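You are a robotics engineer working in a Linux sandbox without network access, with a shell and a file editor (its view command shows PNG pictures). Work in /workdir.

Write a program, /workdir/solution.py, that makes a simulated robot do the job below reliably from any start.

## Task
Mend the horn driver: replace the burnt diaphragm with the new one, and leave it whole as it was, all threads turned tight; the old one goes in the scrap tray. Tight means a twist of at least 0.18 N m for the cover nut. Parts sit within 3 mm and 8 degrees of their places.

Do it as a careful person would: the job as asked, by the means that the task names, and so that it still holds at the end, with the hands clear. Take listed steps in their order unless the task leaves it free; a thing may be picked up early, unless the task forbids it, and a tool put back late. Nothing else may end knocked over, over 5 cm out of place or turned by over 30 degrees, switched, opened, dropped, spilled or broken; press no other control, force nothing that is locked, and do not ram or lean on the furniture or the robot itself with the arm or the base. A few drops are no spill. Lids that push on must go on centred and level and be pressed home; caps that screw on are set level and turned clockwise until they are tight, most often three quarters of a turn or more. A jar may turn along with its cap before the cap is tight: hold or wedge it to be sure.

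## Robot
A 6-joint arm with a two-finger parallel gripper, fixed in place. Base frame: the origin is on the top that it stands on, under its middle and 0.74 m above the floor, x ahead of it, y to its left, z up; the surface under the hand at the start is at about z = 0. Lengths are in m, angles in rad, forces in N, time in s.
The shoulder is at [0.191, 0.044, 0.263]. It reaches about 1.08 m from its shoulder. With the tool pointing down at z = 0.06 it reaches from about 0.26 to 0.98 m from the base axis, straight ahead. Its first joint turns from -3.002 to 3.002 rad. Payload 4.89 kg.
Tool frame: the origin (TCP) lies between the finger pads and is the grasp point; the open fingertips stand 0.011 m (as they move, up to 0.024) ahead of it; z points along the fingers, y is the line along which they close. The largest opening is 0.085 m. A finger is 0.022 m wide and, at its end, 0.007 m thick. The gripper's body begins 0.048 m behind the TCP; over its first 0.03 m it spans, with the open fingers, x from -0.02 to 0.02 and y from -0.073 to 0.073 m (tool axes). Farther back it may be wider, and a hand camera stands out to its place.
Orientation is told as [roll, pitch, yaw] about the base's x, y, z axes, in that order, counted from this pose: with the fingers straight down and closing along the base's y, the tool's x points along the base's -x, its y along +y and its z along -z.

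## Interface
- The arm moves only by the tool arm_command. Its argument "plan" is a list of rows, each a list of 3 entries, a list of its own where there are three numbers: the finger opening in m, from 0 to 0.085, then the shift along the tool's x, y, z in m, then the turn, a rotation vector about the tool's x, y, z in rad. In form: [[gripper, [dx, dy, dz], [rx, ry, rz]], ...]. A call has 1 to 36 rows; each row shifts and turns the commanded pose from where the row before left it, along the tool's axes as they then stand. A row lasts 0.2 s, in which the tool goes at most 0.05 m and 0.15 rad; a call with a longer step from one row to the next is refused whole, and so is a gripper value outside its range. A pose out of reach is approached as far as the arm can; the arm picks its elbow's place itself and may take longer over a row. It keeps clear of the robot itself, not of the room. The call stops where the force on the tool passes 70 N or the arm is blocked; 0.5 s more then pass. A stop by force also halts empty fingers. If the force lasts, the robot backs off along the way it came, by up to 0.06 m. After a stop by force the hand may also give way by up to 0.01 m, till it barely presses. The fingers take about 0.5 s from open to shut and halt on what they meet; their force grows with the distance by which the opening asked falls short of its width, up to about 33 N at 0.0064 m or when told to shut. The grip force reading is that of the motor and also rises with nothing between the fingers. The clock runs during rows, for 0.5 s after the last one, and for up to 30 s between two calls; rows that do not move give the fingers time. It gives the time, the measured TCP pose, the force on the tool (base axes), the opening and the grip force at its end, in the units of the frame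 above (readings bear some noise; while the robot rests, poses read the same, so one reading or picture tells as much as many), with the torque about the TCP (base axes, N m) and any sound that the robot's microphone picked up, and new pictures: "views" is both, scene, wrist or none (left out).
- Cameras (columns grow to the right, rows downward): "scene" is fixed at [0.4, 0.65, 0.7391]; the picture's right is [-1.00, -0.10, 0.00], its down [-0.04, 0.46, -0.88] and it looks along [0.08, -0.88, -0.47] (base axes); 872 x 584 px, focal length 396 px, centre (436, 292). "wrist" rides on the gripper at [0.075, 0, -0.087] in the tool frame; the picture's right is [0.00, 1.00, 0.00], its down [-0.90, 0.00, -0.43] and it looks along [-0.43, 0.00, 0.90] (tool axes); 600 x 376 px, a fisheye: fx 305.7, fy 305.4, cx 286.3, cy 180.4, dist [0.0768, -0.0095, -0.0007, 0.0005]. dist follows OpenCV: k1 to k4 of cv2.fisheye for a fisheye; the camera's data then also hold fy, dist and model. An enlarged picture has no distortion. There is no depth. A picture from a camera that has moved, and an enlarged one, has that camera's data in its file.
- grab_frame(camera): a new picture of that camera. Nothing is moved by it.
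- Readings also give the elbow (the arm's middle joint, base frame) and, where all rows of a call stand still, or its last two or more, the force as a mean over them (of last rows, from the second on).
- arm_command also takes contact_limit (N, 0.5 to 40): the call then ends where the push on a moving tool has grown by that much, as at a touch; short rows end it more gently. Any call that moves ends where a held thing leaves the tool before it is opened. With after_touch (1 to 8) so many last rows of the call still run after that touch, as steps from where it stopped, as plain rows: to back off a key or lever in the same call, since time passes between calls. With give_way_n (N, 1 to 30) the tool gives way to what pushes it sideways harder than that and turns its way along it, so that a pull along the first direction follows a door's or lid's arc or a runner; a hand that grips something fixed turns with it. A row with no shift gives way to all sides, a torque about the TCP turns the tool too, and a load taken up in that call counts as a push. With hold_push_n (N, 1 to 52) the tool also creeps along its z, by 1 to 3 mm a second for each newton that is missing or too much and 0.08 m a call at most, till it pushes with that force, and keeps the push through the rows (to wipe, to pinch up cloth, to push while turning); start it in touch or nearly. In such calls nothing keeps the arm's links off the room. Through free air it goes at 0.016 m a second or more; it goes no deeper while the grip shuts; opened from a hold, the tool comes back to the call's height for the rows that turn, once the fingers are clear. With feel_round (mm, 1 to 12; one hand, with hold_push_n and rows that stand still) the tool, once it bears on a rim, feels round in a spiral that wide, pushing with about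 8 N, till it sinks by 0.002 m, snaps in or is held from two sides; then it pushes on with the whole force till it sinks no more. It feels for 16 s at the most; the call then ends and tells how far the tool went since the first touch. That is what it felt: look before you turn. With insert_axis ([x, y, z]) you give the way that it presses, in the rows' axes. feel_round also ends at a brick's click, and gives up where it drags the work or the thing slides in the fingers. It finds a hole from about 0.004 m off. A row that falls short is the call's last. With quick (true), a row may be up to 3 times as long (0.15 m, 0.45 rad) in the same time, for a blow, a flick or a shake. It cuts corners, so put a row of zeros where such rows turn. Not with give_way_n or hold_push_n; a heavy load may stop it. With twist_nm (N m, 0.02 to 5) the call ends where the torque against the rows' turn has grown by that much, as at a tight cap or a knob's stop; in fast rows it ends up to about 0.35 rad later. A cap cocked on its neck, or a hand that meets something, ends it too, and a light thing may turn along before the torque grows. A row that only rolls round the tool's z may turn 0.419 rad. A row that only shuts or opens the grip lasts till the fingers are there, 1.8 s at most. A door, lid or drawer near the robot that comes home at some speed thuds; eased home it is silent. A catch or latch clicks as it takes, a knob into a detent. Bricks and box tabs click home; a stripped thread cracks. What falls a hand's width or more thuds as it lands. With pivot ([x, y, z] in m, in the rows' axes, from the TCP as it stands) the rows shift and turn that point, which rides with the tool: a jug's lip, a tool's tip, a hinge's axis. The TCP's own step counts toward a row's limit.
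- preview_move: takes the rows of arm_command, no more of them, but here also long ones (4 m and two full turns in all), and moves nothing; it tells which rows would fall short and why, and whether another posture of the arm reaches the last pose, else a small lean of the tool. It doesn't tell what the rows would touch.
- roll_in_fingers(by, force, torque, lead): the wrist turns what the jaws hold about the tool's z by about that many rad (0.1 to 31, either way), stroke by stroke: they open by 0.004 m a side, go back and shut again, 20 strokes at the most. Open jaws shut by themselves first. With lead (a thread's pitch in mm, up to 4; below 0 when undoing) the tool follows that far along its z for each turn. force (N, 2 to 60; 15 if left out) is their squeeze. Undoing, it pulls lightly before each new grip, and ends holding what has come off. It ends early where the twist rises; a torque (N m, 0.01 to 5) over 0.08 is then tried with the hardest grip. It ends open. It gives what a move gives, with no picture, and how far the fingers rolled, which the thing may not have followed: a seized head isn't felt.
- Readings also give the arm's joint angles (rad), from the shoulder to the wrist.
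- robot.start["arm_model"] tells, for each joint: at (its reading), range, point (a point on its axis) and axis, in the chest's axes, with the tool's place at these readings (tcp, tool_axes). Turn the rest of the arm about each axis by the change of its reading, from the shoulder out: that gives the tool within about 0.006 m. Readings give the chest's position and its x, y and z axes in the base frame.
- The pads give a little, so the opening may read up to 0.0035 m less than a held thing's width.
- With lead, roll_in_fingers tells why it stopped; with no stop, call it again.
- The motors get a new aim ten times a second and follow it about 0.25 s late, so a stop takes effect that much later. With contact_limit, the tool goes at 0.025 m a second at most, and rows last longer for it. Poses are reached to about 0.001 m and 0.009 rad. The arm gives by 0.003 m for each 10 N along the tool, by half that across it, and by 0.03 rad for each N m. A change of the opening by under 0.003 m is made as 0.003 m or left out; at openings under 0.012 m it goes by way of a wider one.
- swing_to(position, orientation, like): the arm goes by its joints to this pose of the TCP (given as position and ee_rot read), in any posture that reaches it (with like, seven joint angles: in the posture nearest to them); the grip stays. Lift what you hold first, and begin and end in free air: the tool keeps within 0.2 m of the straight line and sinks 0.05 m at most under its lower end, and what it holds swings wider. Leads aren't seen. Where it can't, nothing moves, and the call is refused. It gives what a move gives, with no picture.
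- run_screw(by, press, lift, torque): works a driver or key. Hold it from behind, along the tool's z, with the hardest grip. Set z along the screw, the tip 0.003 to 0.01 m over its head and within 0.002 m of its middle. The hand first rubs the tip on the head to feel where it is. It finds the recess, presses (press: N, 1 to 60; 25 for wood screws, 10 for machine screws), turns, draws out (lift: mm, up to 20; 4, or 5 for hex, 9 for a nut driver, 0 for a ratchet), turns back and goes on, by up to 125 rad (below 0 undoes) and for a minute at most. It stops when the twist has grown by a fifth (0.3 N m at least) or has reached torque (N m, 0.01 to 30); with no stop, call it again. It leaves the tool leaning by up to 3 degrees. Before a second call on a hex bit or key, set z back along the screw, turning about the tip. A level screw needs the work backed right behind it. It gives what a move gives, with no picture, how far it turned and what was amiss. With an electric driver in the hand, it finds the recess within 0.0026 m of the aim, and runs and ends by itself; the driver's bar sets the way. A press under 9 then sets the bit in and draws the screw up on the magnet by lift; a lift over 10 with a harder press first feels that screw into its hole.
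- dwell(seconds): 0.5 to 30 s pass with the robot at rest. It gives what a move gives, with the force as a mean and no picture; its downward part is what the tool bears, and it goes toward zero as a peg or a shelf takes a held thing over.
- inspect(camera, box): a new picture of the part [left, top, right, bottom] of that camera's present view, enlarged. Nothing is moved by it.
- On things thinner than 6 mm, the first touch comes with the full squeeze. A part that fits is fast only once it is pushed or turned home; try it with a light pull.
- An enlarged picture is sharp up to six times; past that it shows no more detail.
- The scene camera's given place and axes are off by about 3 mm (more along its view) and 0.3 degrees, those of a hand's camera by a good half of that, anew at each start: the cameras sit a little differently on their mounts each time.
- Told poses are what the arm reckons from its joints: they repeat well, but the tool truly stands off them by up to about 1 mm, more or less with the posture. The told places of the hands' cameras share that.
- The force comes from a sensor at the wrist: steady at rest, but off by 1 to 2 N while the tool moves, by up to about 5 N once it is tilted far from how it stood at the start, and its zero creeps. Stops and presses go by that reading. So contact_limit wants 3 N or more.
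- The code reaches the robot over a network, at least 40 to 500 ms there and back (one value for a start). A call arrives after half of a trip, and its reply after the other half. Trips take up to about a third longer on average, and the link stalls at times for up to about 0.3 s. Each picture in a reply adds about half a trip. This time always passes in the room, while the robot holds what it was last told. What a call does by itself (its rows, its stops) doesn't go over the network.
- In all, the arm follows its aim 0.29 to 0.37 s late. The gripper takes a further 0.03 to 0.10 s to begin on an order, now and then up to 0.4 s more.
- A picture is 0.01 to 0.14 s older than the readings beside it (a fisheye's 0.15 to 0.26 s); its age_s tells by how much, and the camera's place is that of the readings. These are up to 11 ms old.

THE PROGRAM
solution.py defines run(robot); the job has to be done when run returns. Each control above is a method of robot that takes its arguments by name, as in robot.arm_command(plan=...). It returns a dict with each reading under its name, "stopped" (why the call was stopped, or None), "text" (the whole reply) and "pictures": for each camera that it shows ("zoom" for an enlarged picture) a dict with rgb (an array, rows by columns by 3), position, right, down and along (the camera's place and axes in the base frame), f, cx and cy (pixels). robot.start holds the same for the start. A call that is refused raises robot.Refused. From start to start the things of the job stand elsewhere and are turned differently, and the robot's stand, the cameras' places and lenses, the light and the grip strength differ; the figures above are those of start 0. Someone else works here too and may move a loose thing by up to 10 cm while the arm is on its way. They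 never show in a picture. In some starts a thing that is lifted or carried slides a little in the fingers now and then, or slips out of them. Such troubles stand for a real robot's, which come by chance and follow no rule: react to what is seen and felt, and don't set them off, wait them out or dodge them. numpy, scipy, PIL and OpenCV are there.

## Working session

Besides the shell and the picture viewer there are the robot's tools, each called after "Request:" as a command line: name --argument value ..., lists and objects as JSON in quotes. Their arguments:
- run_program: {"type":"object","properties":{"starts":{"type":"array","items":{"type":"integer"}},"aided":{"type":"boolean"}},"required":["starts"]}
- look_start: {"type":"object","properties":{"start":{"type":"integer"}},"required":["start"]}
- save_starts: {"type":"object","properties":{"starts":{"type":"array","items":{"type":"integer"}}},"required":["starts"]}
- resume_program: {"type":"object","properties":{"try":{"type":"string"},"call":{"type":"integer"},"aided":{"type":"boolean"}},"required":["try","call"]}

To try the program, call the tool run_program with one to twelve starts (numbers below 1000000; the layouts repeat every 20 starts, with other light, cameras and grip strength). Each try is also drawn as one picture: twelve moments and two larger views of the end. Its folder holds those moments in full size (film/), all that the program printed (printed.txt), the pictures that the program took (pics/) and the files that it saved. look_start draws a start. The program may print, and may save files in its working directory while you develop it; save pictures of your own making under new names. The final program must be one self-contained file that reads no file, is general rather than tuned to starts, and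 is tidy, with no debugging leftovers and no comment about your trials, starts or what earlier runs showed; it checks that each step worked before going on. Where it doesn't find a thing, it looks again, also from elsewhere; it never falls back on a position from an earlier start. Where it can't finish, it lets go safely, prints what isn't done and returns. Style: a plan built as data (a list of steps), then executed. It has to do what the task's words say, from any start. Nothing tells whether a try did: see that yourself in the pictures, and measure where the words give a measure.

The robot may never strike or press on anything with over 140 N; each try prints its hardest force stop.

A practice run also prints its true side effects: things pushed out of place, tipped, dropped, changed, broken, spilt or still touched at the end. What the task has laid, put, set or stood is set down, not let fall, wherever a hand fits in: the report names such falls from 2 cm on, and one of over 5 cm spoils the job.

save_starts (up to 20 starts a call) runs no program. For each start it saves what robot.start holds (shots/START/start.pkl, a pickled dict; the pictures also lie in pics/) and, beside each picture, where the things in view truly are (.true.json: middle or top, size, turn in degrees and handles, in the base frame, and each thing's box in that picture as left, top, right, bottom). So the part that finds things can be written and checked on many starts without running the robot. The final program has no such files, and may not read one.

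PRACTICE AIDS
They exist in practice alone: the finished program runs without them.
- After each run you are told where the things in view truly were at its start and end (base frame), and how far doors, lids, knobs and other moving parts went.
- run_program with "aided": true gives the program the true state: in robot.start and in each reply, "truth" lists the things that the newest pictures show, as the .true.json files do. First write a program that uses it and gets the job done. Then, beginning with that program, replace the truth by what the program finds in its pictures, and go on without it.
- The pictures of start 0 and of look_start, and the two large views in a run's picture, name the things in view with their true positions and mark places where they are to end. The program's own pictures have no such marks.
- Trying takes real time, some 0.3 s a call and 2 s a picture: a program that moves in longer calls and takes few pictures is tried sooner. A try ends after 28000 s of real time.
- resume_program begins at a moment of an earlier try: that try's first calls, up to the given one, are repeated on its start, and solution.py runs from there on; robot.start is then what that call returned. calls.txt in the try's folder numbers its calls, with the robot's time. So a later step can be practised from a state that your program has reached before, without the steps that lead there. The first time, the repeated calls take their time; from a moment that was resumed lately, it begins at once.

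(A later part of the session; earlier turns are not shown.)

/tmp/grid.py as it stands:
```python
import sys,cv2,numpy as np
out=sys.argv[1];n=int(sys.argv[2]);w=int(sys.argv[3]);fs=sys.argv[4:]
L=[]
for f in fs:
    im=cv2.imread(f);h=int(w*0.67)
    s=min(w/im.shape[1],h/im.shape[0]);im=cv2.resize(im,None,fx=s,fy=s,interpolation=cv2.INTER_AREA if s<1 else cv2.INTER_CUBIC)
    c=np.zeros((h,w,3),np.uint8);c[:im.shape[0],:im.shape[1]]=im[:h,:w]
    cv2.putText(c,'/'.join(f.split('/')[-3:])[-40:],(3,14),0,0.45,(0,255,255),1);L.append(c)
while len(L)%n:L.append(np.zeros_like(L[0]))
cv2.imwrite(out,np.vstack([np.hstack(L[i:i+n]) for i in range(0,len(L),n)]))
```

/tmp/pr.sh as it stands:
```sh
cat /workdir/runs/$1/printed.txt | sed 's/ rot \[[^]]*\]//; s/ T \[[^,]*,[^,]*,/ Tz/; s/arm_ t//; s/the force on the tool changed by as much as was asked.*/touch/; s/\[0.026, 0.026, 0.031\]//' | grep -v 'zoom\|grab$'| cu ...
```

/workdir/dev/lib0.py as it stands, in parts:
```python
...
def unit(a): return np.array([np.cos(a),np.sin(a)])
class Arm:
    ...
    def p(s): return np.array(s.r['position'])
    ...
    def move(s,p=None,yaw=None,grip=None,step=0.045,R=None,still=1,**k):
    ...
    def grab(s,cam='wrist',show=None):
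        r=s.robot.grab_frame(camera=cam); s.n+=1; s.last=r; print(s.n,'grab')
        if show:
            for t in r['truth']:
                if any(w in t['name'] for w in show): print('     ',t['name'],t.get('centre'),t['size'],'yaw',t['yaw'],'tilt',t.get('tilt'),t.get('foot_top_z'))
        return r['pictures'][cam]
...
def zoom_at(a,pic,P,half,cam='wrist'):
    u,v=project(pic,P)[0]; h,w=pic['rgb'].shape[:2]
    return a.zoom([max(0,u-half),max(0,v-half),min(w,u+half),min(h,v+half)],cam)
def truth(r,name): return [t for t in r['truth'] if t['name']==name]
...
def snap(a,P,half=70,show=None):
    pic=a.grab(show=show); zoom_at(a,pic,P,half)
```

Request:
resume_program --try "006_start4" --call 152 --aided true

```text
start 4: the program ran to its end; ended at 508 s after 99 calls; force stops 0; side effects: none; picture: runs/007_start4/film.png
truly, at the start (base frame, m): new diaphragm middle [0.212, -0.817, 0.009], turned 117.0 degrees; driver cover middle [0.25, -0.6, 0.052], turned -90.0 degrees; cover nut middle [0.282, -0.6, 0.06], turned -90.0 degrees; cover nut middle [0.219, -0.564, 0.06], turned -90.0 degrees; cover nut middle [0.219, -0.636, 0.06], turned -90.0 degrees; scrap top [0.182, -0.413, 0.004], turned -76.0 degrees; scrap tray middle [0.182, -0.413, 0.015], turned -76.0 degrees; driver magnet middle [0.24, -0.6, 0.028], turned -90.0 degrees; driver leaflet middle [0.54, -0.645, 0.133], turned -70.0 degrees
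truly, at the end (base frame, m): driver cover middle [0.251, -0.6, 0.052], turned -90.0 degrees; cover nut middle [0.282, -0.6, 0.06], turned 30.0 degrees; cover nut middle [0.219, -0.636, 0.065], turned -118.0 degrees; burnt diaphragm middle [0.181, -0.414, 0.013], turned -90.0 degrees; scrap top [0.182, -0.413, 0.004], turned -76.0 degrees; driver magnet middle [0.24, -0.6, 0.028], turned -90.0 degrees; scrap tray middle [0.182, -0.413, 0.015], turned -76.0 degrees; driver leaflet middle [0.54, -0.645, 0.133], turned -70.0 degrees
6] [0.026, 0.026, 0.031] yaw 30.0 tilt 0 [0.045, 0.076]
      cover nut [0.133, -0.588, 0.016] [0.026, 0.026, 0.031] yaw 46.0 tilt 0 [0.0, 0.031]
      cover nut [0.221, -0.637, 0.076] [0.026, 0.026, 0.031] yaw 55.0 tilt 0 [0.06, 0.091]
90 zoom
91 arm_ t 496.5 p [0.2212, -0.6371, 0.1001] rot [0.002, 0.002, -0.002] F [0.4, 0.5, 1.0] T [-0.06, 0.04, 0.0] gap 0.0261 ff 36.2 q6 -1.525
      stopped in row 6: the force on the tool changed by as much as was asked; the commanded pose now lies on the row's line, as far along as the tool got
92 grab
      cover nut [0.282, -0.6, 0.06] [0.026, 0.026, 0.031] yaw 30.0 tilt 0 [0.045, 0.076]
      cover nut [0.133, -0.588, 0.016] [0.026, 0.026, 0.031] yaw 46.0 tilt 0 [0.0, 0.031]
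      cover nut [0.221, -0.637, 0.071] [0.026, 0.026, 0.031] yaw 55.0 tilt 0 [0.055, 0.086]
93 arm_ t 501.2 p [0.2193, -0.6357, 0.0951] rot [-0.005, 0.003, -0.002] F [0.18, 0.97, 6.24] T [-0.1, 0.08, 0.03] gap 0.0261 ff 36.8 q6 -1.529
      the tool went since the first touch: [-0.0021, 0.0014, -0.0053] | stopped in row 10: it sank and bears again, or is held from two sides; the commanded pose is now the measured one
94 grab
      cover nut [0.282, -0.6, 0.06] [0.026, 0.026, 0.031] yaw 30.0 tilt 0 [0.045, 0.076]
      cover nut [0.133, -0.588, 0.016] [0.026, 0.026, 0.031] yaw 46.0 tilt 0 [0.0, 0.031]
      cover nut [0.219, -0.636, 0.065] [0.026, 0.026, 0.031] yaw 55.0 tilt 0 [0.05, 0.081]
95 arm_ t 504.4 p [0.2186, -0.6356, 0.0945] rot [0.004, -0.002, -3.005] F [-2.8, -1.12, 0.3] T [0.13, 0.12, 0.02] gap 0.0261 ff 36.9 q6 1.473
96 grab
      cover nut [0.282, -0.6, 0.06] [0.026, 0.026, 0.031] yaw 30.0 tilt 0 [0.045, 0.076]
      cover nut [0.133, -0.588, 0.016] [0.026, 0.026, 0.031] yaw 46.0 tilt 0 [0.0, 0.031]
      cover nut [0.219, -0.636, 0.065] [0.026, 0.026, 0.031] yaw -118.0 tilt 0 [0.049, 0.08]
      driver magnet [0.24, -0.6, 0.028] [0.12, 0.12, 0.055] yaw -90.0 tilt 0 [0.0, 0.055]
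97 arm_ t 505.9 p [0.2193, -0.6352, 0.0945] rot [0.004, -0.002, -3.005] F [-0.12, 0.18, 0.34] T [-0.06, 0.06, 0.0] gap 0.0359 ff 0.0 q6 1.477
98 arm_ t 507.2 p [0.2195, -0.6354, 0.1348] rot [0.004, -0.002, -3.005] F [0.6, 0.1, -0.2] T [-0.04, 0.09, -0.01] gap 0.0359 ff 0.1 q6 1.475
99 grab
      cover nut [0.282, -0.6, 0.06] [0.026, 0.026, 0.031] yaw 30.0 tilt 0 [0.045, 0.076]
      cover nut [0.133, -0.588, 0.016] [0.026, 0.026, 0.031] yaw 46.0 tilt 0 [0.0, 0.031]
      cover nut [0.219, -0.636, 0.065] [0.026, 0.026, 0.031] yaw -118.0 tilt 0 [0.049, 0.08]
```

```bash
bash /tmp/pr.sh 007_start4 | grep -v '0.016\]'
```

```text
1  339.4 p [0.3398, -0.6999, 0.1197] F [0.1, 0.3, -0.4] Tz -0.02] gap 0.0608 ff 0.1 q6 -1.37
2  340.8 p [0.3396, -0.7005, 0.0222] F [0.3, 0.4, 0.1] Tz 0.01] gap 0.0608 ff 0.1 q6 -1.37
3  342.8 p [0.3396, -0.7005, 0.0224] F [0.41, 0.43, 0.27] Tz 0.02] gap 0.048 ff 36.2 q6 -1.37
4  344.2 p [0.3392, -0.6995, 0.1226] F [0.7, 0.7, -0.8] Tz -0.01] gap 0.048 ff 37.0 q6 -1.37
5  346.1 p [0.2401, -0.5995, 0.1] F [1.1, 0.3, -0.1] Tz 0.0] gap 0.048 ff 36.0 q6 -1.496
6  347.1 p [0.2402, -0.5997, 0.08] F [0.4, 0.0, -0.1] Tz 0.01] gap 0.048 ff 37.0 q6 -1.496
7  349.1 p [0.2403, -0.5997, 0.0726] F [0.7, 0.2, 0.8] Tz 0.0] gap 0.048 ff 36.8 q6 -1.496
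      stopped in row 6: touch
      clamp ring [0.241, -0.6, 0.055] [0.048, 0.048, 0.01] yaw -90.0 tilt 0 [0.05, 0.06]
9  350.7 p [0.2403, -0.5997, 0.0725] F [0.67, 0.67, 0.11] Tz 0.0] gap 0.0601 ff 0.0 q6 -1.496
10  352.3 p [0.2401, -0.5996, 0.122] F [0.29, 0.48, -0.01] Tz -0.01] gap 0.0601 ff 0.1 q6 -1.492
      clamp ring [0.241, -0.6, 0.055] [0.048, 0.048, 0.01] yaw -90.0 tilt 0 [0.05, 0.06]
13  354.8 p [0.2395, -0.7348, 0.1202] F [0.1, 0.6, 0.2] Tz 0.0] gap 0.0659 ff 0.1 q6 -1.506
14  356.2 p [0.2391, -0.7353, 0.0293] F [0.1, 0.5, 0.0] Tz 0.0] gap 0.0659 ff 0.1 q6 -1.508
15  358.2 p [0.239, -0.7353, 0.0294] F [0.34, 0.4, 0.29] Tz 0.01] gap 0.0569 ff 36.6 q6 -1.508
16  359.6 p [0.2395, -0.7348, 0.1293] F [0.0, 0.4, -0.5] Tz -0.01] gap 0.0569 ff 36.9 q6 -1.506
17  361.5 p [0.2396, -0.6, 0.1001] F [0.4, 0.2, -0.1] Tz 0.0] gap 0.0569 ff 36.6 q6 -1.494
      driver cover [0.251, -0.6, 0.082] [0.097, 0.084, 0.024] yaw -90.0 tilt 0 [0.07, 0.094]
20  363.2 p [0.2397, -0.6003, 0.0925] F [0.4, 0.5, -0.3] Tz 0.03] gap 0.0569 ff 36.4 q6 -1.494
21  366.8 p [0.2394, -0.6, 0.0695] F [0.7, 0.5, 0.0] Tz 0.02] gap 0.0569 ff 37.0 q6 -1.494
      stopped in row 15: touch
      driver cover [0.251, -0.6, 0.052] [0.097, 0.084, 0.024] yaw -90.0 tilt 0 [0.04, 0.064]
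24  368.6 p [0.2394, -0.5999, 0.0694] F [0.8, 0.61, -0.06] Tz 0.03] gap 0.0659 ff 0.0 q6 -1.494
25  370.3 p [0.2393, -0.6, 0.1197] F [0.41, 0.65, -0.24] Tz -0.01] gap 0.0659 ff 0.1 q6 -1.494
      driver cover [0.251, -0.6, 0.052] [0.097, 0.084, 0.024] yaw -90.0 tilt 0 [0.04, 0.064]
28  372.7 p [0.12, -0.5198, 0.1197] F [1.0, 0.3, -0.1] Tz 0.0] gap 0.0402 ff 0.1 q6 -1.714
29  373.9 p [0.1202, -0.5199, 0.0454] F [0.2, 0.5, 0.3] Tz 0.01] gap 0.0402 ff 0.0 q6 -1.714
30  375.2 p [0.1201, -0.5198, 0.0455] F [0.42, 0.57, 0.82] Tz 0.01] gap 0.0257 ff 36.8 q6 -1.714
31  376.5 p [0.1203, -0.5194, 0.13] F [0.5, 0.2, -1.2] Tz -0.01] gap 0.0257 ff 36.6 q6 -1.714
32  378.6 p [0.2823, -0.5998, 0.1297] F [0.5, 0.0, -0.7] Tz 0.01] gap 0.0257 ff 36.8 q6 -1.426
33  379.8 p [0.2825, -0.5999, 0.105] F [0.2, 0.2, -0.3] Tz 0.01] gap 0.0257 ff 36.8 q6 -1.426
      cover nut [0.283, -0.6, 0.075]  yaw 52.0 tilt 0 [0.059, 0.09]
36  382.5 p [0.2816, -0.5994, 0.0954] F [0.2, 1.1, 0.4] Tz 0.01] gap 0.0257 ff 36.3 q6 -1.426
      stopped in row 7: touch
      cover nut [0.282, -0.6, 0.065]  yaw 51.0 tilt 0 [0.05, 0.081]
38  385.8 p [0.2816, -0.5996, 0.0956] F [0.67, 0.61, 0.41] Tz 0.02] gap 0.0257 ff 36.8 q6 -2.981
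39  389.9 p [0.2817, -0.5999, 0.0948] F [-0.6, 0.1, 0.3] Tz 0.03] gap 0.0257 ff 36.7 q6 2.981
40  395.1 p [0.2817, -0.5999, 0.0948] F [0.41, 0.7, 0.24] Tz 0.02] gap 0.0257 ff 36.2 q6 -2.979
41  399.2 p [0.2818, -0.5999, 0.094] F [0.2, 0.1, 0.3] Tz 0.02] gap 0.0254 ff 36.8 q6 2.979
42  404.9 p [0.2817, -0.6002, 0.094] F [0.41, 0.35, 0.14] Tz 0.01] gap 0.0261 ff 36.5 q6 -2.981
43  409.0 p [0.2818, -0.6, 0.093] F [-0.6, -0.3, -0.4] Tz 0.02] gap 0.0261 ff 36.7 q6 2.981
44  414.4 p [0.2816, -0.6001, 0.093] F [-0.03, 0.3, 0.38] Tz 0.01] gap 0.0257 ff 37.1 q6 -2.983
45  418.5 p [0.282, -0.6001, 0.0927] F [0.1, 0.8, 0.2] Tz 0.03] gap 0.0254 ff 36.5 q6 2.974
46  423.7 p [0.282, -0.6002, 0.0926] F [0.37, 0.53, 0.28] Tz 0.03] gap 0.0257 ff 36.6 q6 -2.976
47  427.8 p [0.2819, -0.5999, 0.0916] F [-1.0, 0.4, -0.1] Tz 0.01] gap 0.0257 ff 36.7 q6 2.983
48  433.1 p [0.2818, -0.5998, 0.0912] F [0.27, 0.61, 0.39] Tz 0.04] gap 0.0261 ff 36.6 q6 -2.979
49  437.2 p [0.2818, -0.5998, 0.0903] F [-0.7, 1.0, 0.2] Tz 0.0] gap 0.0261 ff 37.5 q6 2.983
50  442.4 p [0.2817, -0.5998, 0.0905] F [-0.04, 0.34, 0.2] Tz 0.03] gap 0.0254 ff 36.6 q6 -2.983
51  444.6 p [0.2819, -0.5996, 0.0902] F [2.1, -0.3, 0.0] Tz -0.28] gap 0.0254 ff 36.6 q6 -0.639
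      stopped in row 8: the torque grew by the amount asked; the commanded pose is now the measured one
52  446.1 p [0.282, -0.5996, 0.0902] F [2.43, -1.31, 0.29] Tz -0.09] gap 0.0254 ff 36.4 q6 -0.689
      cover nut [0.282, -0.6, 0.06]  yaw 31.0 tilt 0 [0.045, 0.076]
      driver magnet [0.24, -0.6, 0.028] [0.12, 0.12, 0.055] yaw -90.0 tilt 0 [0.0, 0.055]
54  448.1 p [0.2819, -0.5996, 0.0902] F [2.5, -3.13, 0.07] Tz 0.1] gap 0.0254 ff 36.7 q6 -0.681
55  449.7 p [0.2817, -0.5994, 0.0902] F [2.08, -3.05, -0.08] Tz 0.15] gap 0.0254 ff 37.1 q6 -0.66
56  451.4 p [0.2817, -0.5994, 0.0902] F [0.78, -0.07, 0.14] Tz 0.21] gap 0.0254 ff 37.6 q6 -0.641
57  453.1 p [0.2817, -0.5994, 0.0902] F [0.61, 0.21, -0.03] Tz 0.24] gap 0.0254 ff 36.6 q6 -0.62
      cover nut [0.282, -0.6, 0.06]  yaw 30.0 tilt 0 [0.045, 0.076]
      driver magnet [0.24, -0.6, 0.028] [0.12, 0.12, 0.055] yaw -90.0 tilt 0 [0.0, 0.055]
59  454.6 p [0.2817, -0.5994, 0.0902] F [0.68, 0.2, -0.17] Tz 0.01] gap 0.0363 ff 0.0 q6 -0.618
60  455.9 p [0.2816, -0.5991, 0.13] F [0.4, 0.6, -0.5] Tz 0.0] gap 0.0363 ff 0.0 q6 -0.618
      cover nut [0.282, -0.6, 0.06]  yaw 30.0 tilt 0 [0.045, 0.076]
62  458.6 p [0.0998, -0.6096, 0.1209] F [0.7, 0.3, -0.1] Tz 0.0] gap 0.0406 ff 0.0 q6 -1.78
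63  459.9 p [0.0995, -0.5998, 0.1198] F [0.5, 0.1, 0.4] Tz 0.0] gap 0.0406 ff 0.2 q6 -1.782
64  461.1 p [0.0994, -0.6002, 0.0459] F [0.2, 0.6, 0.1] Tz 0.01] gap 0.0406 ff 0.1 q6 -1.782
65  462.4 p [0.0994, -0.5995, 0.0451] F [0.36, 0.78, 0.63] Tz 0.02] gap 0.0257 ff 36.7 q6 -1.782
66  463.7 p [0.0995, -0.6005, 0.1309] F [0.6, 1.2, -0.4] Tz 0.01] gap 0.0257 ff 36.8 q6 -1.78
67  465.1 p [0.2139, -0.5589, 0.1295] F [0.2, 0.4, 0.2] Tz 0.02] gap 0.0 ff 26.3 q6 -1.585
      stopped in row 4: the held thing left the tool; the commanded pose is now the measured one
68  466.4 p [0.2265, -0.5684, 0.1301] F [0.8, 0.4, -0.1] Tz 0.0] gap 0.0 ff 25.8 q6 -1.569
69  467.6 p [0.2191, -0.5636, 0.1302] F [0.7, 0.5, -0.2] Tz 0.0] gap 0.0 ff 25.8 q6 -1.581
70  468.9 p [0.219, -0.5637, 0.1058] F [0.5, 0.4, 0.6] Tz 0.0] gap 0.0 ff 25.4 q6 -1.529
71  470.1 p [0.2202, -0.5633, 0.1046] F [0.5, 0.3, 0.3] Tz 0.01] gap 0.0 ff 25.5 q6 -1.527
      cover nut [0.282, -0.6, 0.06]  yaw 30.0 tilt 0 [0.045, 0.076]
74  473.2 p [0.2201, -0.563, 0.0902] F [0.1, 0.5, 0.3] Tz 0.01] gap 0.0 ff 26.1 q6 -1.527
      cover nut [0.282, -0.6, 0.06]  yaw 30.0 tilt 0 [0.045, 0.076]
76  476.4 p [0.22, -0.5631, 0.0901] F [0.55, 0.6, 0.22] Tz 0.02] gap 0.0 ff 25.3 q6 1.471
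      cover nut [0.282, -0.6, 0.06]  yaw 30.0 tilt 0 [0.045, 0.076]
      driver magnet [0.24, -0.6, 0.028] [0.12, 0.12, 0.055] yaw -90.0 tilt 0 [0.0, 0.055]
78  477.9 p [0.22, -0.5631, 0.0901] F [0.42, 0.62, 0.36] Tz 0.02] gap 0.0359 ff 0.1 q6 1.478
79  479.1 p [0.2202, -0.5637, 0.1298] F [0.8, 0.8, -0.5] Tz -0.02] gap 0.0359 ff 0.0 q6 1.48
      cover nut [0.282, -0.6, 0.06]  yaw 30.0 tilt 0 [0.045, 0.076]
81  484.9 p [0.1203, -0.6796, 0.1191] F [1.0, 0.8, -0.1] Tz 0.02] gap 0.0402 ff 0.1 q6 -1.677
82  486.2 p [0.1205, -0.6797, 0.0454] F [0.6, 1.1, 0.0] Tz 0.01] gap 0.0402 ff 0.1 q6 -1.677
83  487.5 p [0.1204, -0.6796, 0.0453] F [0.44, 0.97, 0.41] Tz 0.01] gap 0.0261 ff 36.3 q6 -1.677
84  488.7 p [0.1206, -0.6798, 0.1295] F [0.7, 0.8, -1.3] Tz 0.0] gap 0.0261 ff 36.7 q6 -1.677
85  490.4 p [0.2218, -0.6359, 0.1291] F [0.3, 0.8, -0.8] Tz 0.0] gap 0.0261 ff 37.1 q6 -1.525
86  491.6 p [0.2204, -0.6363, 0.1299] F [0.3, 0.8, -0.8] Tz 0.01] gap 0.0261 ff 37.1 q6 -1.527
87  492.9 p [0.2211, -0.6369, 0.1302] F [0.3, 0.6, -0.8] Tz 0.01] gap 0.0261 ff 36.8 q6 -1.525
88  494.2 p [0.2213, -0.6367, 0.1052] F [0.5, 0.6, -0.1] Tz 0.0] gap 0.0261 ff 37.1 q6 -1.525
      cover nut [0.282, -0.6, 0.06]  yaw 30.0 tilt 0 [0.045, 0.076]
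      cover nut [0.221, -0.637, 0.076]  yaw 55.0 tilt 0 [0.06, 0.091]
91  496.5 p [0.2212, -0.6371, 0.1001] F [0.4, 0.5, 1.0] Tz 0.0] gap 0.0261 ff 36.2 q6 -1.525
      stopped in row 6: touch
      cover nut [0.282, -0.6, 0.06]  yaw 30.0 tilt 0 [0.045, 0.076]
      cover nut [0.221, -0.637, 0.071]  yaw 55.0 tilt 0 [0.055, 0.086]
93  501.2 p [0.2193, -0.6357, 0.0951] F [0.18, 0.97, 6.24] Tz 0.03] gap 0.0261 ff 36.8 q6 -1.529
      the tool went since the first touch: [-0.0021, 0.0014, -0.0053] | stopped in row 10: it sank and bears again, or is held from two sides; the commanded pose is now the measured one
      cover nut [0.282, -0.6, 0.06]  yaw 30.0 tilt 0 [0.045, 0.076]
      cover nut [0.219, -0.636, 0.065]  yaw 55.0 tilt 0 [0.05, 0.081]
95  504.4 p [0.2186, -0.6356, 0.0945] F [-2.8, -1.12, 0.3] Tz 0.02] gap 0.0261 ff 36.9 q6 1.473
      cover nut [0.282, -0.6, 0.06]  yaw 30.0 tilt 0 [0.045, 0.076]
      cover nut [0.219, -0.636, 0.065]  yaw -118.0 tilt 0 [0.049, 0.08]
      driver magnet [0.24, -0.6, 0.028] [0.12, 0.12, 0.055] yaw -90.0 tilt 0 [0.0, 0.055]
97  505.9 p [0.2193, -0.6352, 0.0945] F [-0.12, 0.18, 0.34] Tz 0.0] gap 0.0359 ff 0.0 q6 1.477
98  507.2 p [0.2195, -0.6354, 0.1348] F [0.6, 0.1, -0.2] Tz -0.01] gap 0.0359 ff 0.1 q6 1.475
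      cover nut [0.282, -0.6, 0.06]  yaw 30.0 tilt 0 [0.045, 0.076]
      cover nut [0.219, -0.636, 0.065]  yaw -118.0 tilt 0 [0.049, 0.08]
```

```bash
cd /workdir/dev; cat > e6.py <<'E'
def run(robot):
    a=Arm(robot)
    t=[t for t in robot.start['truth'] if t['name']=='driver cover'][0]; psi=np.radians(t['yaw']); Y=psi+np.pi/2
    c=np.array(t['centre'][:2])-0.01*unit(Y)
    if a.p[2]<0.34: a.move([*a.p[:2],0.34],still=0)
    a.move([*c,0.34],Y,still=2); pic=a.grab(); zoom_at(a,pic,[*c,0.05],45)
    a.move([*c,0.34],Y+np.pi,still=2); a.grab()
    for dy,z in ((2.1,0.16),(1.0,0.12),(0,0.16)):
        a.move([*c,z],Y+dy,still=2); snap(a,[*c,0.05],115 if z<0.13 else 95)
    t=truth(robot.start,'new diaphragm')[0]; d=np.array(t['centre'][:2])
    a.move([*d,0.12],still=2); snap(a,[*d,0.01],50)
E
cat lib0.py e6.py > ../solution.py
```

```text
(no output)
```

Request:
run_program --starts '[1,3,8,9,13,16]' --aided true

```text
start 1: the program ran to its end; ended at 21 s after 18 calls; force stops 0; side effects: none; picture: runs/008_start1/film.png
truly, at the start (base frame, m): new diaphragm middle [0.594, -0.266, 0.009], turned 87.0 degrees; driver cover middle [0.6, -0.15, 0.052], turned -180.0 degrees; cover nut middle [0.6, -0.182, 0.06], turned -180.0 degrees; cover nut middle [0.636, -0.119, 0.06], turned -180.0 degrees; cover nut middle [0.564, -0.119, 0.06], turned -180.0 degrees; scrap top [0.929, -0.178, 0.004], turned 153.0 degrees; driver leaflet middle [0.534, -0.452, 0.133], turned 170.0 degrees; driver magnet middle [0.6, -0.14, 0.028], turned 180.0 degrees
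truly, at the end (base frame, m): new diaphragm middle [0.594, -0.266, 0.009], turned 87.0 degrees; driver cover middle [0.6, -0.15, 0.052], turned -180.0 degrees; cover nut middle [0.6, -0.182, 0.06], turned -180.0 degrees; cover nut middle [0.636, -0.119, 0.06], turned -180.0 degrees; cover nut middle [0.564, -0.119, 0.06], turned -180.0 degrees; scrap top [0.929, -0.178, 0.004], turned 153.0 degrees; driver magnet middle [0.6, -0.14, 0.028], turned 180.0 degrees; driver leaflet middle [0.534, -0.452, 0.133], turned 170.0 degrees; scrap tray middle [0.929, -0.178, 0.015], turned 153.0 degrees
1 arm_ t 1.1 p [0.3653, -0.2534, 0.3401] rot [-0.002, 0.002, 0.0] F [0.8, 0.4, 0.2] T [-0.05, 0.13, 0.01] gap 0.0853 ff 0.0 q6 -1.037
2 arm_ t 4.7 p [0.6001, -0.1397, 0.34] rot [0.0, 0.0, -1.571] F [0.79, -0.1, 0.71] T [-0.01, 0.07, 0.0] gap 0.0853 ff 0.1 q6 1.075
3 grab
4 zoom
5 arm_ t 10.6 p [0.6001, -0.1395, 0.3402] rot [-0.002, 0.0, 1.573] F [0.47, -0.22, 1.06] T [0.02, 0.06, -0.01] gap 0.0853 ff 0.1 q6 -2.068
6 grab
7 arm_ t 13.4 p [0.5999, -0.1401, 0.1599] rot [0.0, 0.003, 0.527] F [0.6, 0.04, 0.96] T [-0.03, 0.04, 0.01] gap 0.0853 ff 0.0 q6 -1.023
8 grab
9 zoom
10 arm_ t 16.3 p [0.6001, -0.14, 0.12] rot [0.002, 0.003, -0.571] F [0.39, 0.26, 1.02] T [-0.05, 0.01, 0.0] gap 0.0853 ff 0.0 q6 0.075
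11 grab
12 zoom
13 arm_ t 19.3 p [0.6002, -0.1397, 0.1598] rot [0.003, -0.002, -1.571] F [0.86, -0.3, 0.38] T [0.07, 0.14, 0.01] gap 0.0853 ff 0.0 q6 1.075
14 grab
15 zoom
16 arm_ t 21.2 p [0.594, -0.2662, 0.1201] rot [0.003, -0.002, -1.569] F [0.71, -0.47, 0.63] T [-0.04, 0.1, 0.01] gap 0.0853 ff 0.1 q6 0.88
17 grab
18 zoom

start 3: the program crashed; ended at 8 s after 8 calls; force stops 0; side effects: none; picture: runs/008_start3/film.png
truly, at the start (base frame, m): new diaphragm middle [0.31, -0.507, 0.009], turned -95.0 degrees; driver cover middle [0.2, -0.6, 0.052], turned -90.0 degrees; cover nut middle [0.232, -0.6, 0.06], turned -90.0 degrees; cover nut middle [0.169, -0.564, 0.06], turned -90.0 degrees; cover nut middle [0.169, -0.636, 0.06], turned -90.0 degrees; scrap top [0.195, -0.264, 0.004], turned -105.0 degrees
truly, at the end (base frame, m): new diaphragm middle [0.31, -0.507, 0.009], turned -95.0 degrees; driver cover middle [0.2, -0.6, 0.052], turned -90.0 degrees; cover nut middle [0.232, -0.6, 0.06], turned -90.0 degrees; cover nut middle [0.169, -0.564, 0.06], turned -90.0 degrees; cover nut middle [0.169, -0.636, 0.06], turned -90.0 degrees; scrap top [0.195, -0.264, 0.004], turned -105.0 degrees
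1 arm_ t 0.9 p [-0.2964, -0.7143, 0.438] rot [0.002, 0.0, 0.002] F [0.3, -0.2, 0.2] T [0.02, 0.04, 0.01] gap 0.0851 ff 0.1 q6 -2.204
      out of reach, approached as far as the arm can: row 1 (row 1: the arm would meet the robot's body; short by 0.039 m and 0.0 rad)
2 grab
3 zoom
4 arm_ t 7.0 p [-0.2967, -0.714, 0.4387] rot [-0.005, -0.001, -3.136] F [0.19, -0.09, -0.13] T [-0.01, 0.01, 0.0] gap 0.0851 ff 0.0 q6 0.935
5 grab
6 arm_ t 8.1 p [-0.2967, -0.714, 0.4387] rot [-0.005, -0.001, -3.135] F [0.1, 0.0, -0.2] T [0.0, 0.0, 0.0] gap 0.0851 ff 0.1 q6 0.934
      out of reach, approached as far as the arm can: row 1 (row 1: the arm would meet the robot's body; short by 0.023 m and 0.122 rad)
7 grab
Traceback (most recent call last):
  File "solution.py", line 114, in run
    a.move([*c,z],Y+dy,still=2); snap(a,[*c,0.05],115 if z<0.13 else 95)
                                 ~~~~^^^^^^^^^^^^^^^^^^^^^^^^^^^^^^^^^^^
  File "solution.py", line 105, in snap
    pic=a.grab(show=show); zoom_at(a,pic,P,half)
                           ~~~~~~~^^^^^^^^^^^^^^
  File "solution.py", line 82, in zoom_at
    return a.zoom([max(0,u-half),max(0,v-half),min(w,u+half),min(h,v+half)],cam)
           ~~~~~~^^^^^^^^^^^^^^^^^^^^^^^^^^^^^^^^^^^^^^^^^^^^^^^^^^^^^^^^^^^^^^^
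  File "solution.py", line 65, in zoom
    r=s.robot.inspect(camera=cam,box=[int(b) for b in box]); s.n+=1; print(s.n,'zoom'); return r['pictures']['zoom']
Refused: -104 is not a number from 0 to 376

start 8: the program ran to its end; ended at 28 s after 19 calls; force stops 0; side effects: none; picture: runs/008_start8/film.png
truly, at the start (base frame, m): new diaphragm middle [0.371, -0.533, 0.009], turned -36.0 degrees; driver cover middle [0.25, -0.55, 0.052], turned -90.0 degrees; cover nut middle [0.282, -0.55, 0.06], turned -90.0 degrees; cover nut middle [0.219, -0.514, 0.06], turned -90.0 degrees; cover nut middle [0.219, -0.586, 0.06], turned -90.0 degrees; scrap top [0.199, -0.303, 0.004], turned -102.0 degrees; driver magnet middle [0.24, -0.55, 0.028], turned -90.0 degrees; driver leaflet middle [0.574, -0.467, 0.133], turned -106.0 degrees; scrap tray middle [0.199, -0.303, 0.015], turned -102.0 degrees
truly, at the end (base frame, m): new diaphragm middle [0.371, -0.533, 0.009], turned -36.0 degrees; driver cover middle [0.25, -0.55, 0.052], turned -90.0 degrees; cover nut middle [0.282, -0.55, 0.06], turned -90.0 degrees; cover nut middle [0.219, -0.514, 0.06], turned -90.0 degrees; cover nut middle [0.219, -0.586, 0.06], turned -90.0 degrees; scrap top [0.199, -0.303, 0.004], turned -102.0 degrees; driver magnet middle [0.24, -0.55, 0.028], turned -90.0 degrees; driver leaflet middle [0.574, -0.467, 0.133], turned -106.0 degrees; scrap tray middle [0.199, -0.303, 0.015], turned -102.0 degrees
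1 arm_ t 1.0 p [0.3313, -0.5347, 0.3403] rot [0.0, 0.0, 0.0] F [-0.3, 0.2, -0.2] T [-0.02, -0.02, -0.01] gap 0.0851 ff 0.1 q6 -1.326
2 arm_ t 2.8 p [0.2397, -0.55, 0.3396] rot [0.0, 0.0, 0.0] F [-0.55, 0.43, -0.49] T [-0.14, -0.01, 0.01] gap 0.0851 ff 0.0 q6 -1.489
3 grab
4 zoom
5 arm_ t 8.9 p [0.2397, -0.5498, 0.3397] rot [-0.004, -0.002, 3.141] F [0.09, 0.35, -0.24] T [0.0, 0.03, 0.02] gap 0.0851 ff 0.1 q6 1.653
6 grab
7 arm_ t 11.9 p [0.2397, -0.5503, 0.1601] rot [0.0, 0.002, 2.098] F [-0.12, -0.01, -0.56] T [0.01, 0.04, 0.03] gap 0.0851 ff 0.0 q6 2.697
8 grab
9 zoom
10 arm_ t 19.8 p [0.2394, -0.5497, 0.1244] rot [0.002, -0.002, 0.456] F [-0.1, 0.2, -1.2] T [0.0, 0.01, 0.02] gap 0.0851 ff 0.0 q6 -1.946
11 arm_ t 21.8 p [0.2394, -0.5497, 0.1199] rot [0.003, -0.002, 1.0] F [0.33, 0.22, -0.39] T [-0.02, 0.07, 0.02] gap 0.0851 ff 0.0 q6 -2.489
12 grab
13 zoom
14 arm_ t 25.0 p [0.2395, -0.5497, 0.1596] rot [-0.002, -0.002, -0.002] F [-0.19, 0.22, -0.36] T [0.02, 0.01, 0.01] gap 0.0851 ff 0.1 q6 -1.487
15 grab
16 zoom
17 arm_ t 27.4 p [0.3712, -0.5328, 0.12] rot [-0.002, -0.002, -0.002] F [0.51, 0.02, -0.63] T [0.0, -0.05, 0.02] gap 0.0851 ff 0.0 q6 -1.26
18 grab
19 zoom

start 9: the program ran to its end; ended at 31 s after 19 calls; force stops 0; side effects: none; picture: runs/008_start9/film.png
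truly, at the start (base frame, m): new diaphragm middle [0.007, -0.593, 0.009], turned 4.0 degrees; driver cover middle [0.2, -0.55, 0.052], turned -90.0 degrees; cover nut middle [0.232, -0.55, 0.06], turned -90.0 degrees; cover nut middle [0.169, -0.514, 0.06], turned -90.0 degrees; cover nut middle [0.169, -0.586, 0.06], turned -90.0 degrees; scrap top [0.292, -0.263, 0.004], turned -115.0 degrees; driver leaflet middle [0.518, -0.411, 0.133], turned -99.0 degrees; scrap tray middle [0.292, -0.263, 0.015], turned -115.0 degrees; parts bin middle [0.56, 0.01, 0.063], turned -86.0 degrees
truly, at the end (base frame, m): new diaphragm middle [0.007, -0.593, 0.009], turned 4.0 degrees; driver cover middle [0.2, -0.55, 0.052], turned -90.0 degrees; cover nut middle [0.232, -0.55, 0.06], turned -90.0 degrees; cover nut middle [0.169, -0.514, 0.06], turned -90.0 degrees; cover nut middle [0.169, -0.586, 0.06], turned -90.0 degrees; scrap top [0.292, -0.263, 0.004], turned -115.0 degrees; driver magnet middle [0.19, -0.55, 0.028], turned -90.0 degrees
1 arm_ t 1.2 p [0.4923, -0.2594, 0.3405] rot [-0.001, 0.0, 0.0] F [0.0, -0.5, -0.6] T [0.07, 0.02, -0.02] gap 0.0853 ff 0.0 q6 -0.808
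2 arm_ t 4.4 p [0.1898, -0.5496, 0.34] rot [0.0, 0.002, 0.0] F [-0.2, -0.45, 0.01] T [0.04, 0.05, 0.0] gap 0.0853 ff 0.1 q6 -1.578
3 grab
4 zoom
5 arm_ t 10.9 p [0.1897, -0.5497, 0.34] rot [0.0, -0.002, -3.14] F [0.32, -0.19, -0.32] T [0.1, 0.09, -0.01] gap 0.0853 ff 0.2 q6 1.562
6 grab
7 arm_ t 14.1 p [0.1901, -0.5502, 0.1606] rot [-0.002, 0.0, 2.103] F [-0.19, -0.31, 0.04] T [0.05, 0.04, 0.01] gap 0.0853 ff 0.2 q6 2.602
8 grab
9 zoom
10 arm_ t 22.3 p [0.19, -0.5504, 0.1244] rot [0.003, 0.002, 0.45] F [-0.1, -0.2, 0.6] T [0.03, -0.02, 0.01] gap 0.0853 ff 0.1 q6 -2.028
11 arm_ t 24.4 p [0.19, -0.5501, 0.12] rot [0.0, 0.0, 1.002] F [0.11, -0.12, 0.44] T [0.01, 0.0, 0.01] gap 0.0853 ff 0.1 q6 -2.58
12 grab
13 zoom
14 arm_ t 27.8 p [0.1902, -0.5499, 0.1599] rot [-0.004, 0.0, 0.002] F [0.09, -0.34, -0.33] T [0.02, -0.02, -0.02] gap 0.0853 ff 0.0 q6 -1.58
15 grab
16 zoom
17 arm_ t 30.7 p [0.0067, -0.5926, 0.12] rot [-0.004, -0.002, 0.002] F [-0.38, -0.01, 0.02] T [-0.04, -0.03, 0.0] gap 0.0853 ff 0.0 q6 -1.89
18 grab
19 zoom

start 13: the program ran to its end; ended at 26 s after 18 calls; force stops 0; side effects: none; picture: runs/008_start13/film.png
truly, at the start (base frame, m): new diaphragm middle [0.333, -0.301, 0.009], turned 27.0 degrees; driver cover middle [0.495, -0.141, 0.052], turned -45.0 degrees; cover nut middle [0.518, -0.119, 0.06], turned -45.0 degrees; cover nut middle [0.447, -0.138, 0.06], turned -45.0 degrees; cover nut middle [0.499, -0.189, 0.06], turned -45.0 degrees; scrap top [0.318, 0.114, 0.004], turned -8.0 degrees; driver magnet middle [0.488, -0.148, 0.028], turned -45.0 degrees
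truly, at the end (base frame, m): new diaphragm middle [0.333, -0.301, 0.009], turned 27.0 degrees; driver cover middle [0.495, -0.141, 0.052], turned -45.0 degrees; cover nut middle [0.447, -0.138, 0.06], turned -45.0 degrees; driver magnet middle [0.488, -0.148, 0.028], turned -45.0 degrees; scrap tray middle [0.318, 0.114, 0.015], turned -8.0 degrees
1 arm_ t 2.3 p [0.4878, -0.1481, 0.3402] rot [0.0, -0.004, 0.784] F [0.45, 0.02, 0.18] T [-0.01, 0.02, 0.02] gap 0.0851 ff 0.0 q6 -1.419
2 grab
3 zoom
4 arm_ t 8.4 p [0.4879, -0.1482, 0.3397] rot [0.0, 0.0, -2.356] F [0.13, -0.74, 0.18] T [0.09, -0.03, 0.02] gap 0.0851 ff 0.0 q6 1.723
5 grab
6 arm_ t 11.2 p [0.4884, -0.1478, 0.1605] rot [-0.005, 0.0, 2.882] F [0.64, -0.25, -0.04] T [0.04, 0.09, 0.03] gap 0.0851 ff 0.1 q6 2.766
7 grab
8 zoom
9 arm_ t 18.9 p [0.4884, -0.1476, 0.1239] rot [0.0, 0.0, 1.237] F [0.3, -1.2, 0.2] T [0.16, 0.05, 0.01] gap 0.0851 ff 0.0 q6 -1.871
10 arm_ t 20.8 p [0.4883, -0.1479, 0.1198] rot [-0.002, 0.0, 1.784] F [0.35, -0.09, 0.02] T [0.01, 0.03, 0.03] gap 0.0851 ff 0.2 q6 -2.416
11 grab
12 zoom
13 arm_ t 23.7 p [0.4883, -0.1477, 0.1596] rot [0.0, -0.002, 0.785] F [0.13, 0.12, -0.14] T [-0.04, 0.02, 0.01] gap 0.0851 ff 0.0 q6 -1.419
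14 grab
15 zoom
16 arm_ t 26.2 p [0.3327, -0.3003, 0.1198] rot [-0.002, -0.002, 0.785] F [-0.51, -0.71, -0.03] T [-0.03, 0.03, 0.0] gap 0.0851 ff 0.0 q6 -1.958
17 grab
18 zoom

start 16: the program ran to its end; ended at 24 s after 17 calls; force stops 0; side effects: none; picture: runs/008_start16/film.png
truly, at the start (base frame, m): new diaphragm middle [0.247, 0.578, 0.009], turned -69.0 degrees; driver cover middle [0.15, 0.6, 0.052], turned -90.0 degrees; cover nut middle [0.182, 0.6, 0.06], turned -90.0 degrees; cover nut middle [0.119, 0.636, 0.06], turned -90.0 degrees; cover nut middle [0.119, 0.564, 0.06], turned -90.0 degrees; scrap top [0.106, 0.826, 0.004], turned -125.0 degrees; driver magnet middle [0.14, 0.6, 0.028], turned -90.0 degrees
truly, at the end (base frame, m): new diaphragm middle [0.247, 0.578, 0.009], turned -69.0 degrees; driver cover middle [0.15, 0.6, 0.052], turned -90.0 degrees; cover nut middle [0.182, 0.6, 0.06], turned -90.0 degrees; cover nut middle [0.119, 0.636, 0.06], turned -90.0 degrees; cover nut middle [0.119, 0.564, 0.06], turned -90.0 degrees; scrap top [0.106, 0.826, 0.004], turned -125.0 degrees; driver magnet middle [0.14, 0.6, 0.028], turned -90.0 degrees; driver leaflet middle [0.402, 0.503, 0.133], turned -90.0 degrees; scrap tray middle [0.106, 0.826, 0.015], turned -125.0 degrees
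1 arm_ t 2.2 p [0.1399, 0.5998, 0.3398] rot [0.0, 0.0, 0.0] F [0.35, 0.15, 0.1] T [-0.01, -0.05, 0.0] gap 0.0852 ff 0.1 q6 1.215
2 grab
3 zoom
4 arm_ t 9.0 p [0.1399, 0.5999, 0.3395] rot [-0.002, -0.002, 3.14] F [-0.08, -0.12, 0.07] T [0.02, -0.01, 0.01] gap 0.0852 ff 0.1 q6 -1.925
5 grab
6 arm_ t 12.4 p [0.1399, 0.5994, 0.1595] rot [0.005, 0.0, 2.098] F [0.2, 0.15, 0.05] T [0.05, 0.03, 0.01] gap 0.0852 ff 0.0 q6 -0.883
7 grab
8 zoom
9 arm_ t 16.3 p [0.14, 0.5997, 0.12] rot [-0.005, 0.003, 0.998] F [0.16, 0.13, 0.37] T [0.0, -0.01, 0.01] gap 0.0852 ff 0.1 q6 0.218
10 grab
11 zoom
12 arm_ t 20.1 p [0.14, 0.5998, 0.1597] rot [0.0, -0.004, 0.0] F [0.13, -0.12, -0.21] T [0.04, 0.06, -0.01] gap 0.0852 ff 0.0 q6 1.216
13 grab
14 zoom
15 arm_ t 22.9 p [0.2473, 0.5779, 0.1195] rot [0.0, -0.004, 0.0] F [0.33, 0.15, -0.06] T [-0.06, -0.08, -0.01] gap 0.0852 ff 0.1 q6 1.037
16 grab
17 zoom
```

```bash
cd /workdir; ls -d runs/*; python3 /tmp/grid.py /tmp/g.png 4 490 $(for d in runs/008* runs/009* runs/01[0-3]*; do ls $d/pics/*.png | sed -n '3p;5p;9p;13p'; done)
```

```text
runs/002_start4
runs/003_start4
runs/004_start4
runs/005_start4
runs/006_start4
runs/007_start4
runs/008_start1
runs/008_start13
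runs/008_start16
runs/008_start3
runs/008_start8
runs/008_start9ls: cannot access 'runs/009*/pics/*.png': No such file or directory
ls: cannot access 'runs/01[0-3]*/pics/*.png': No such file or directory
```

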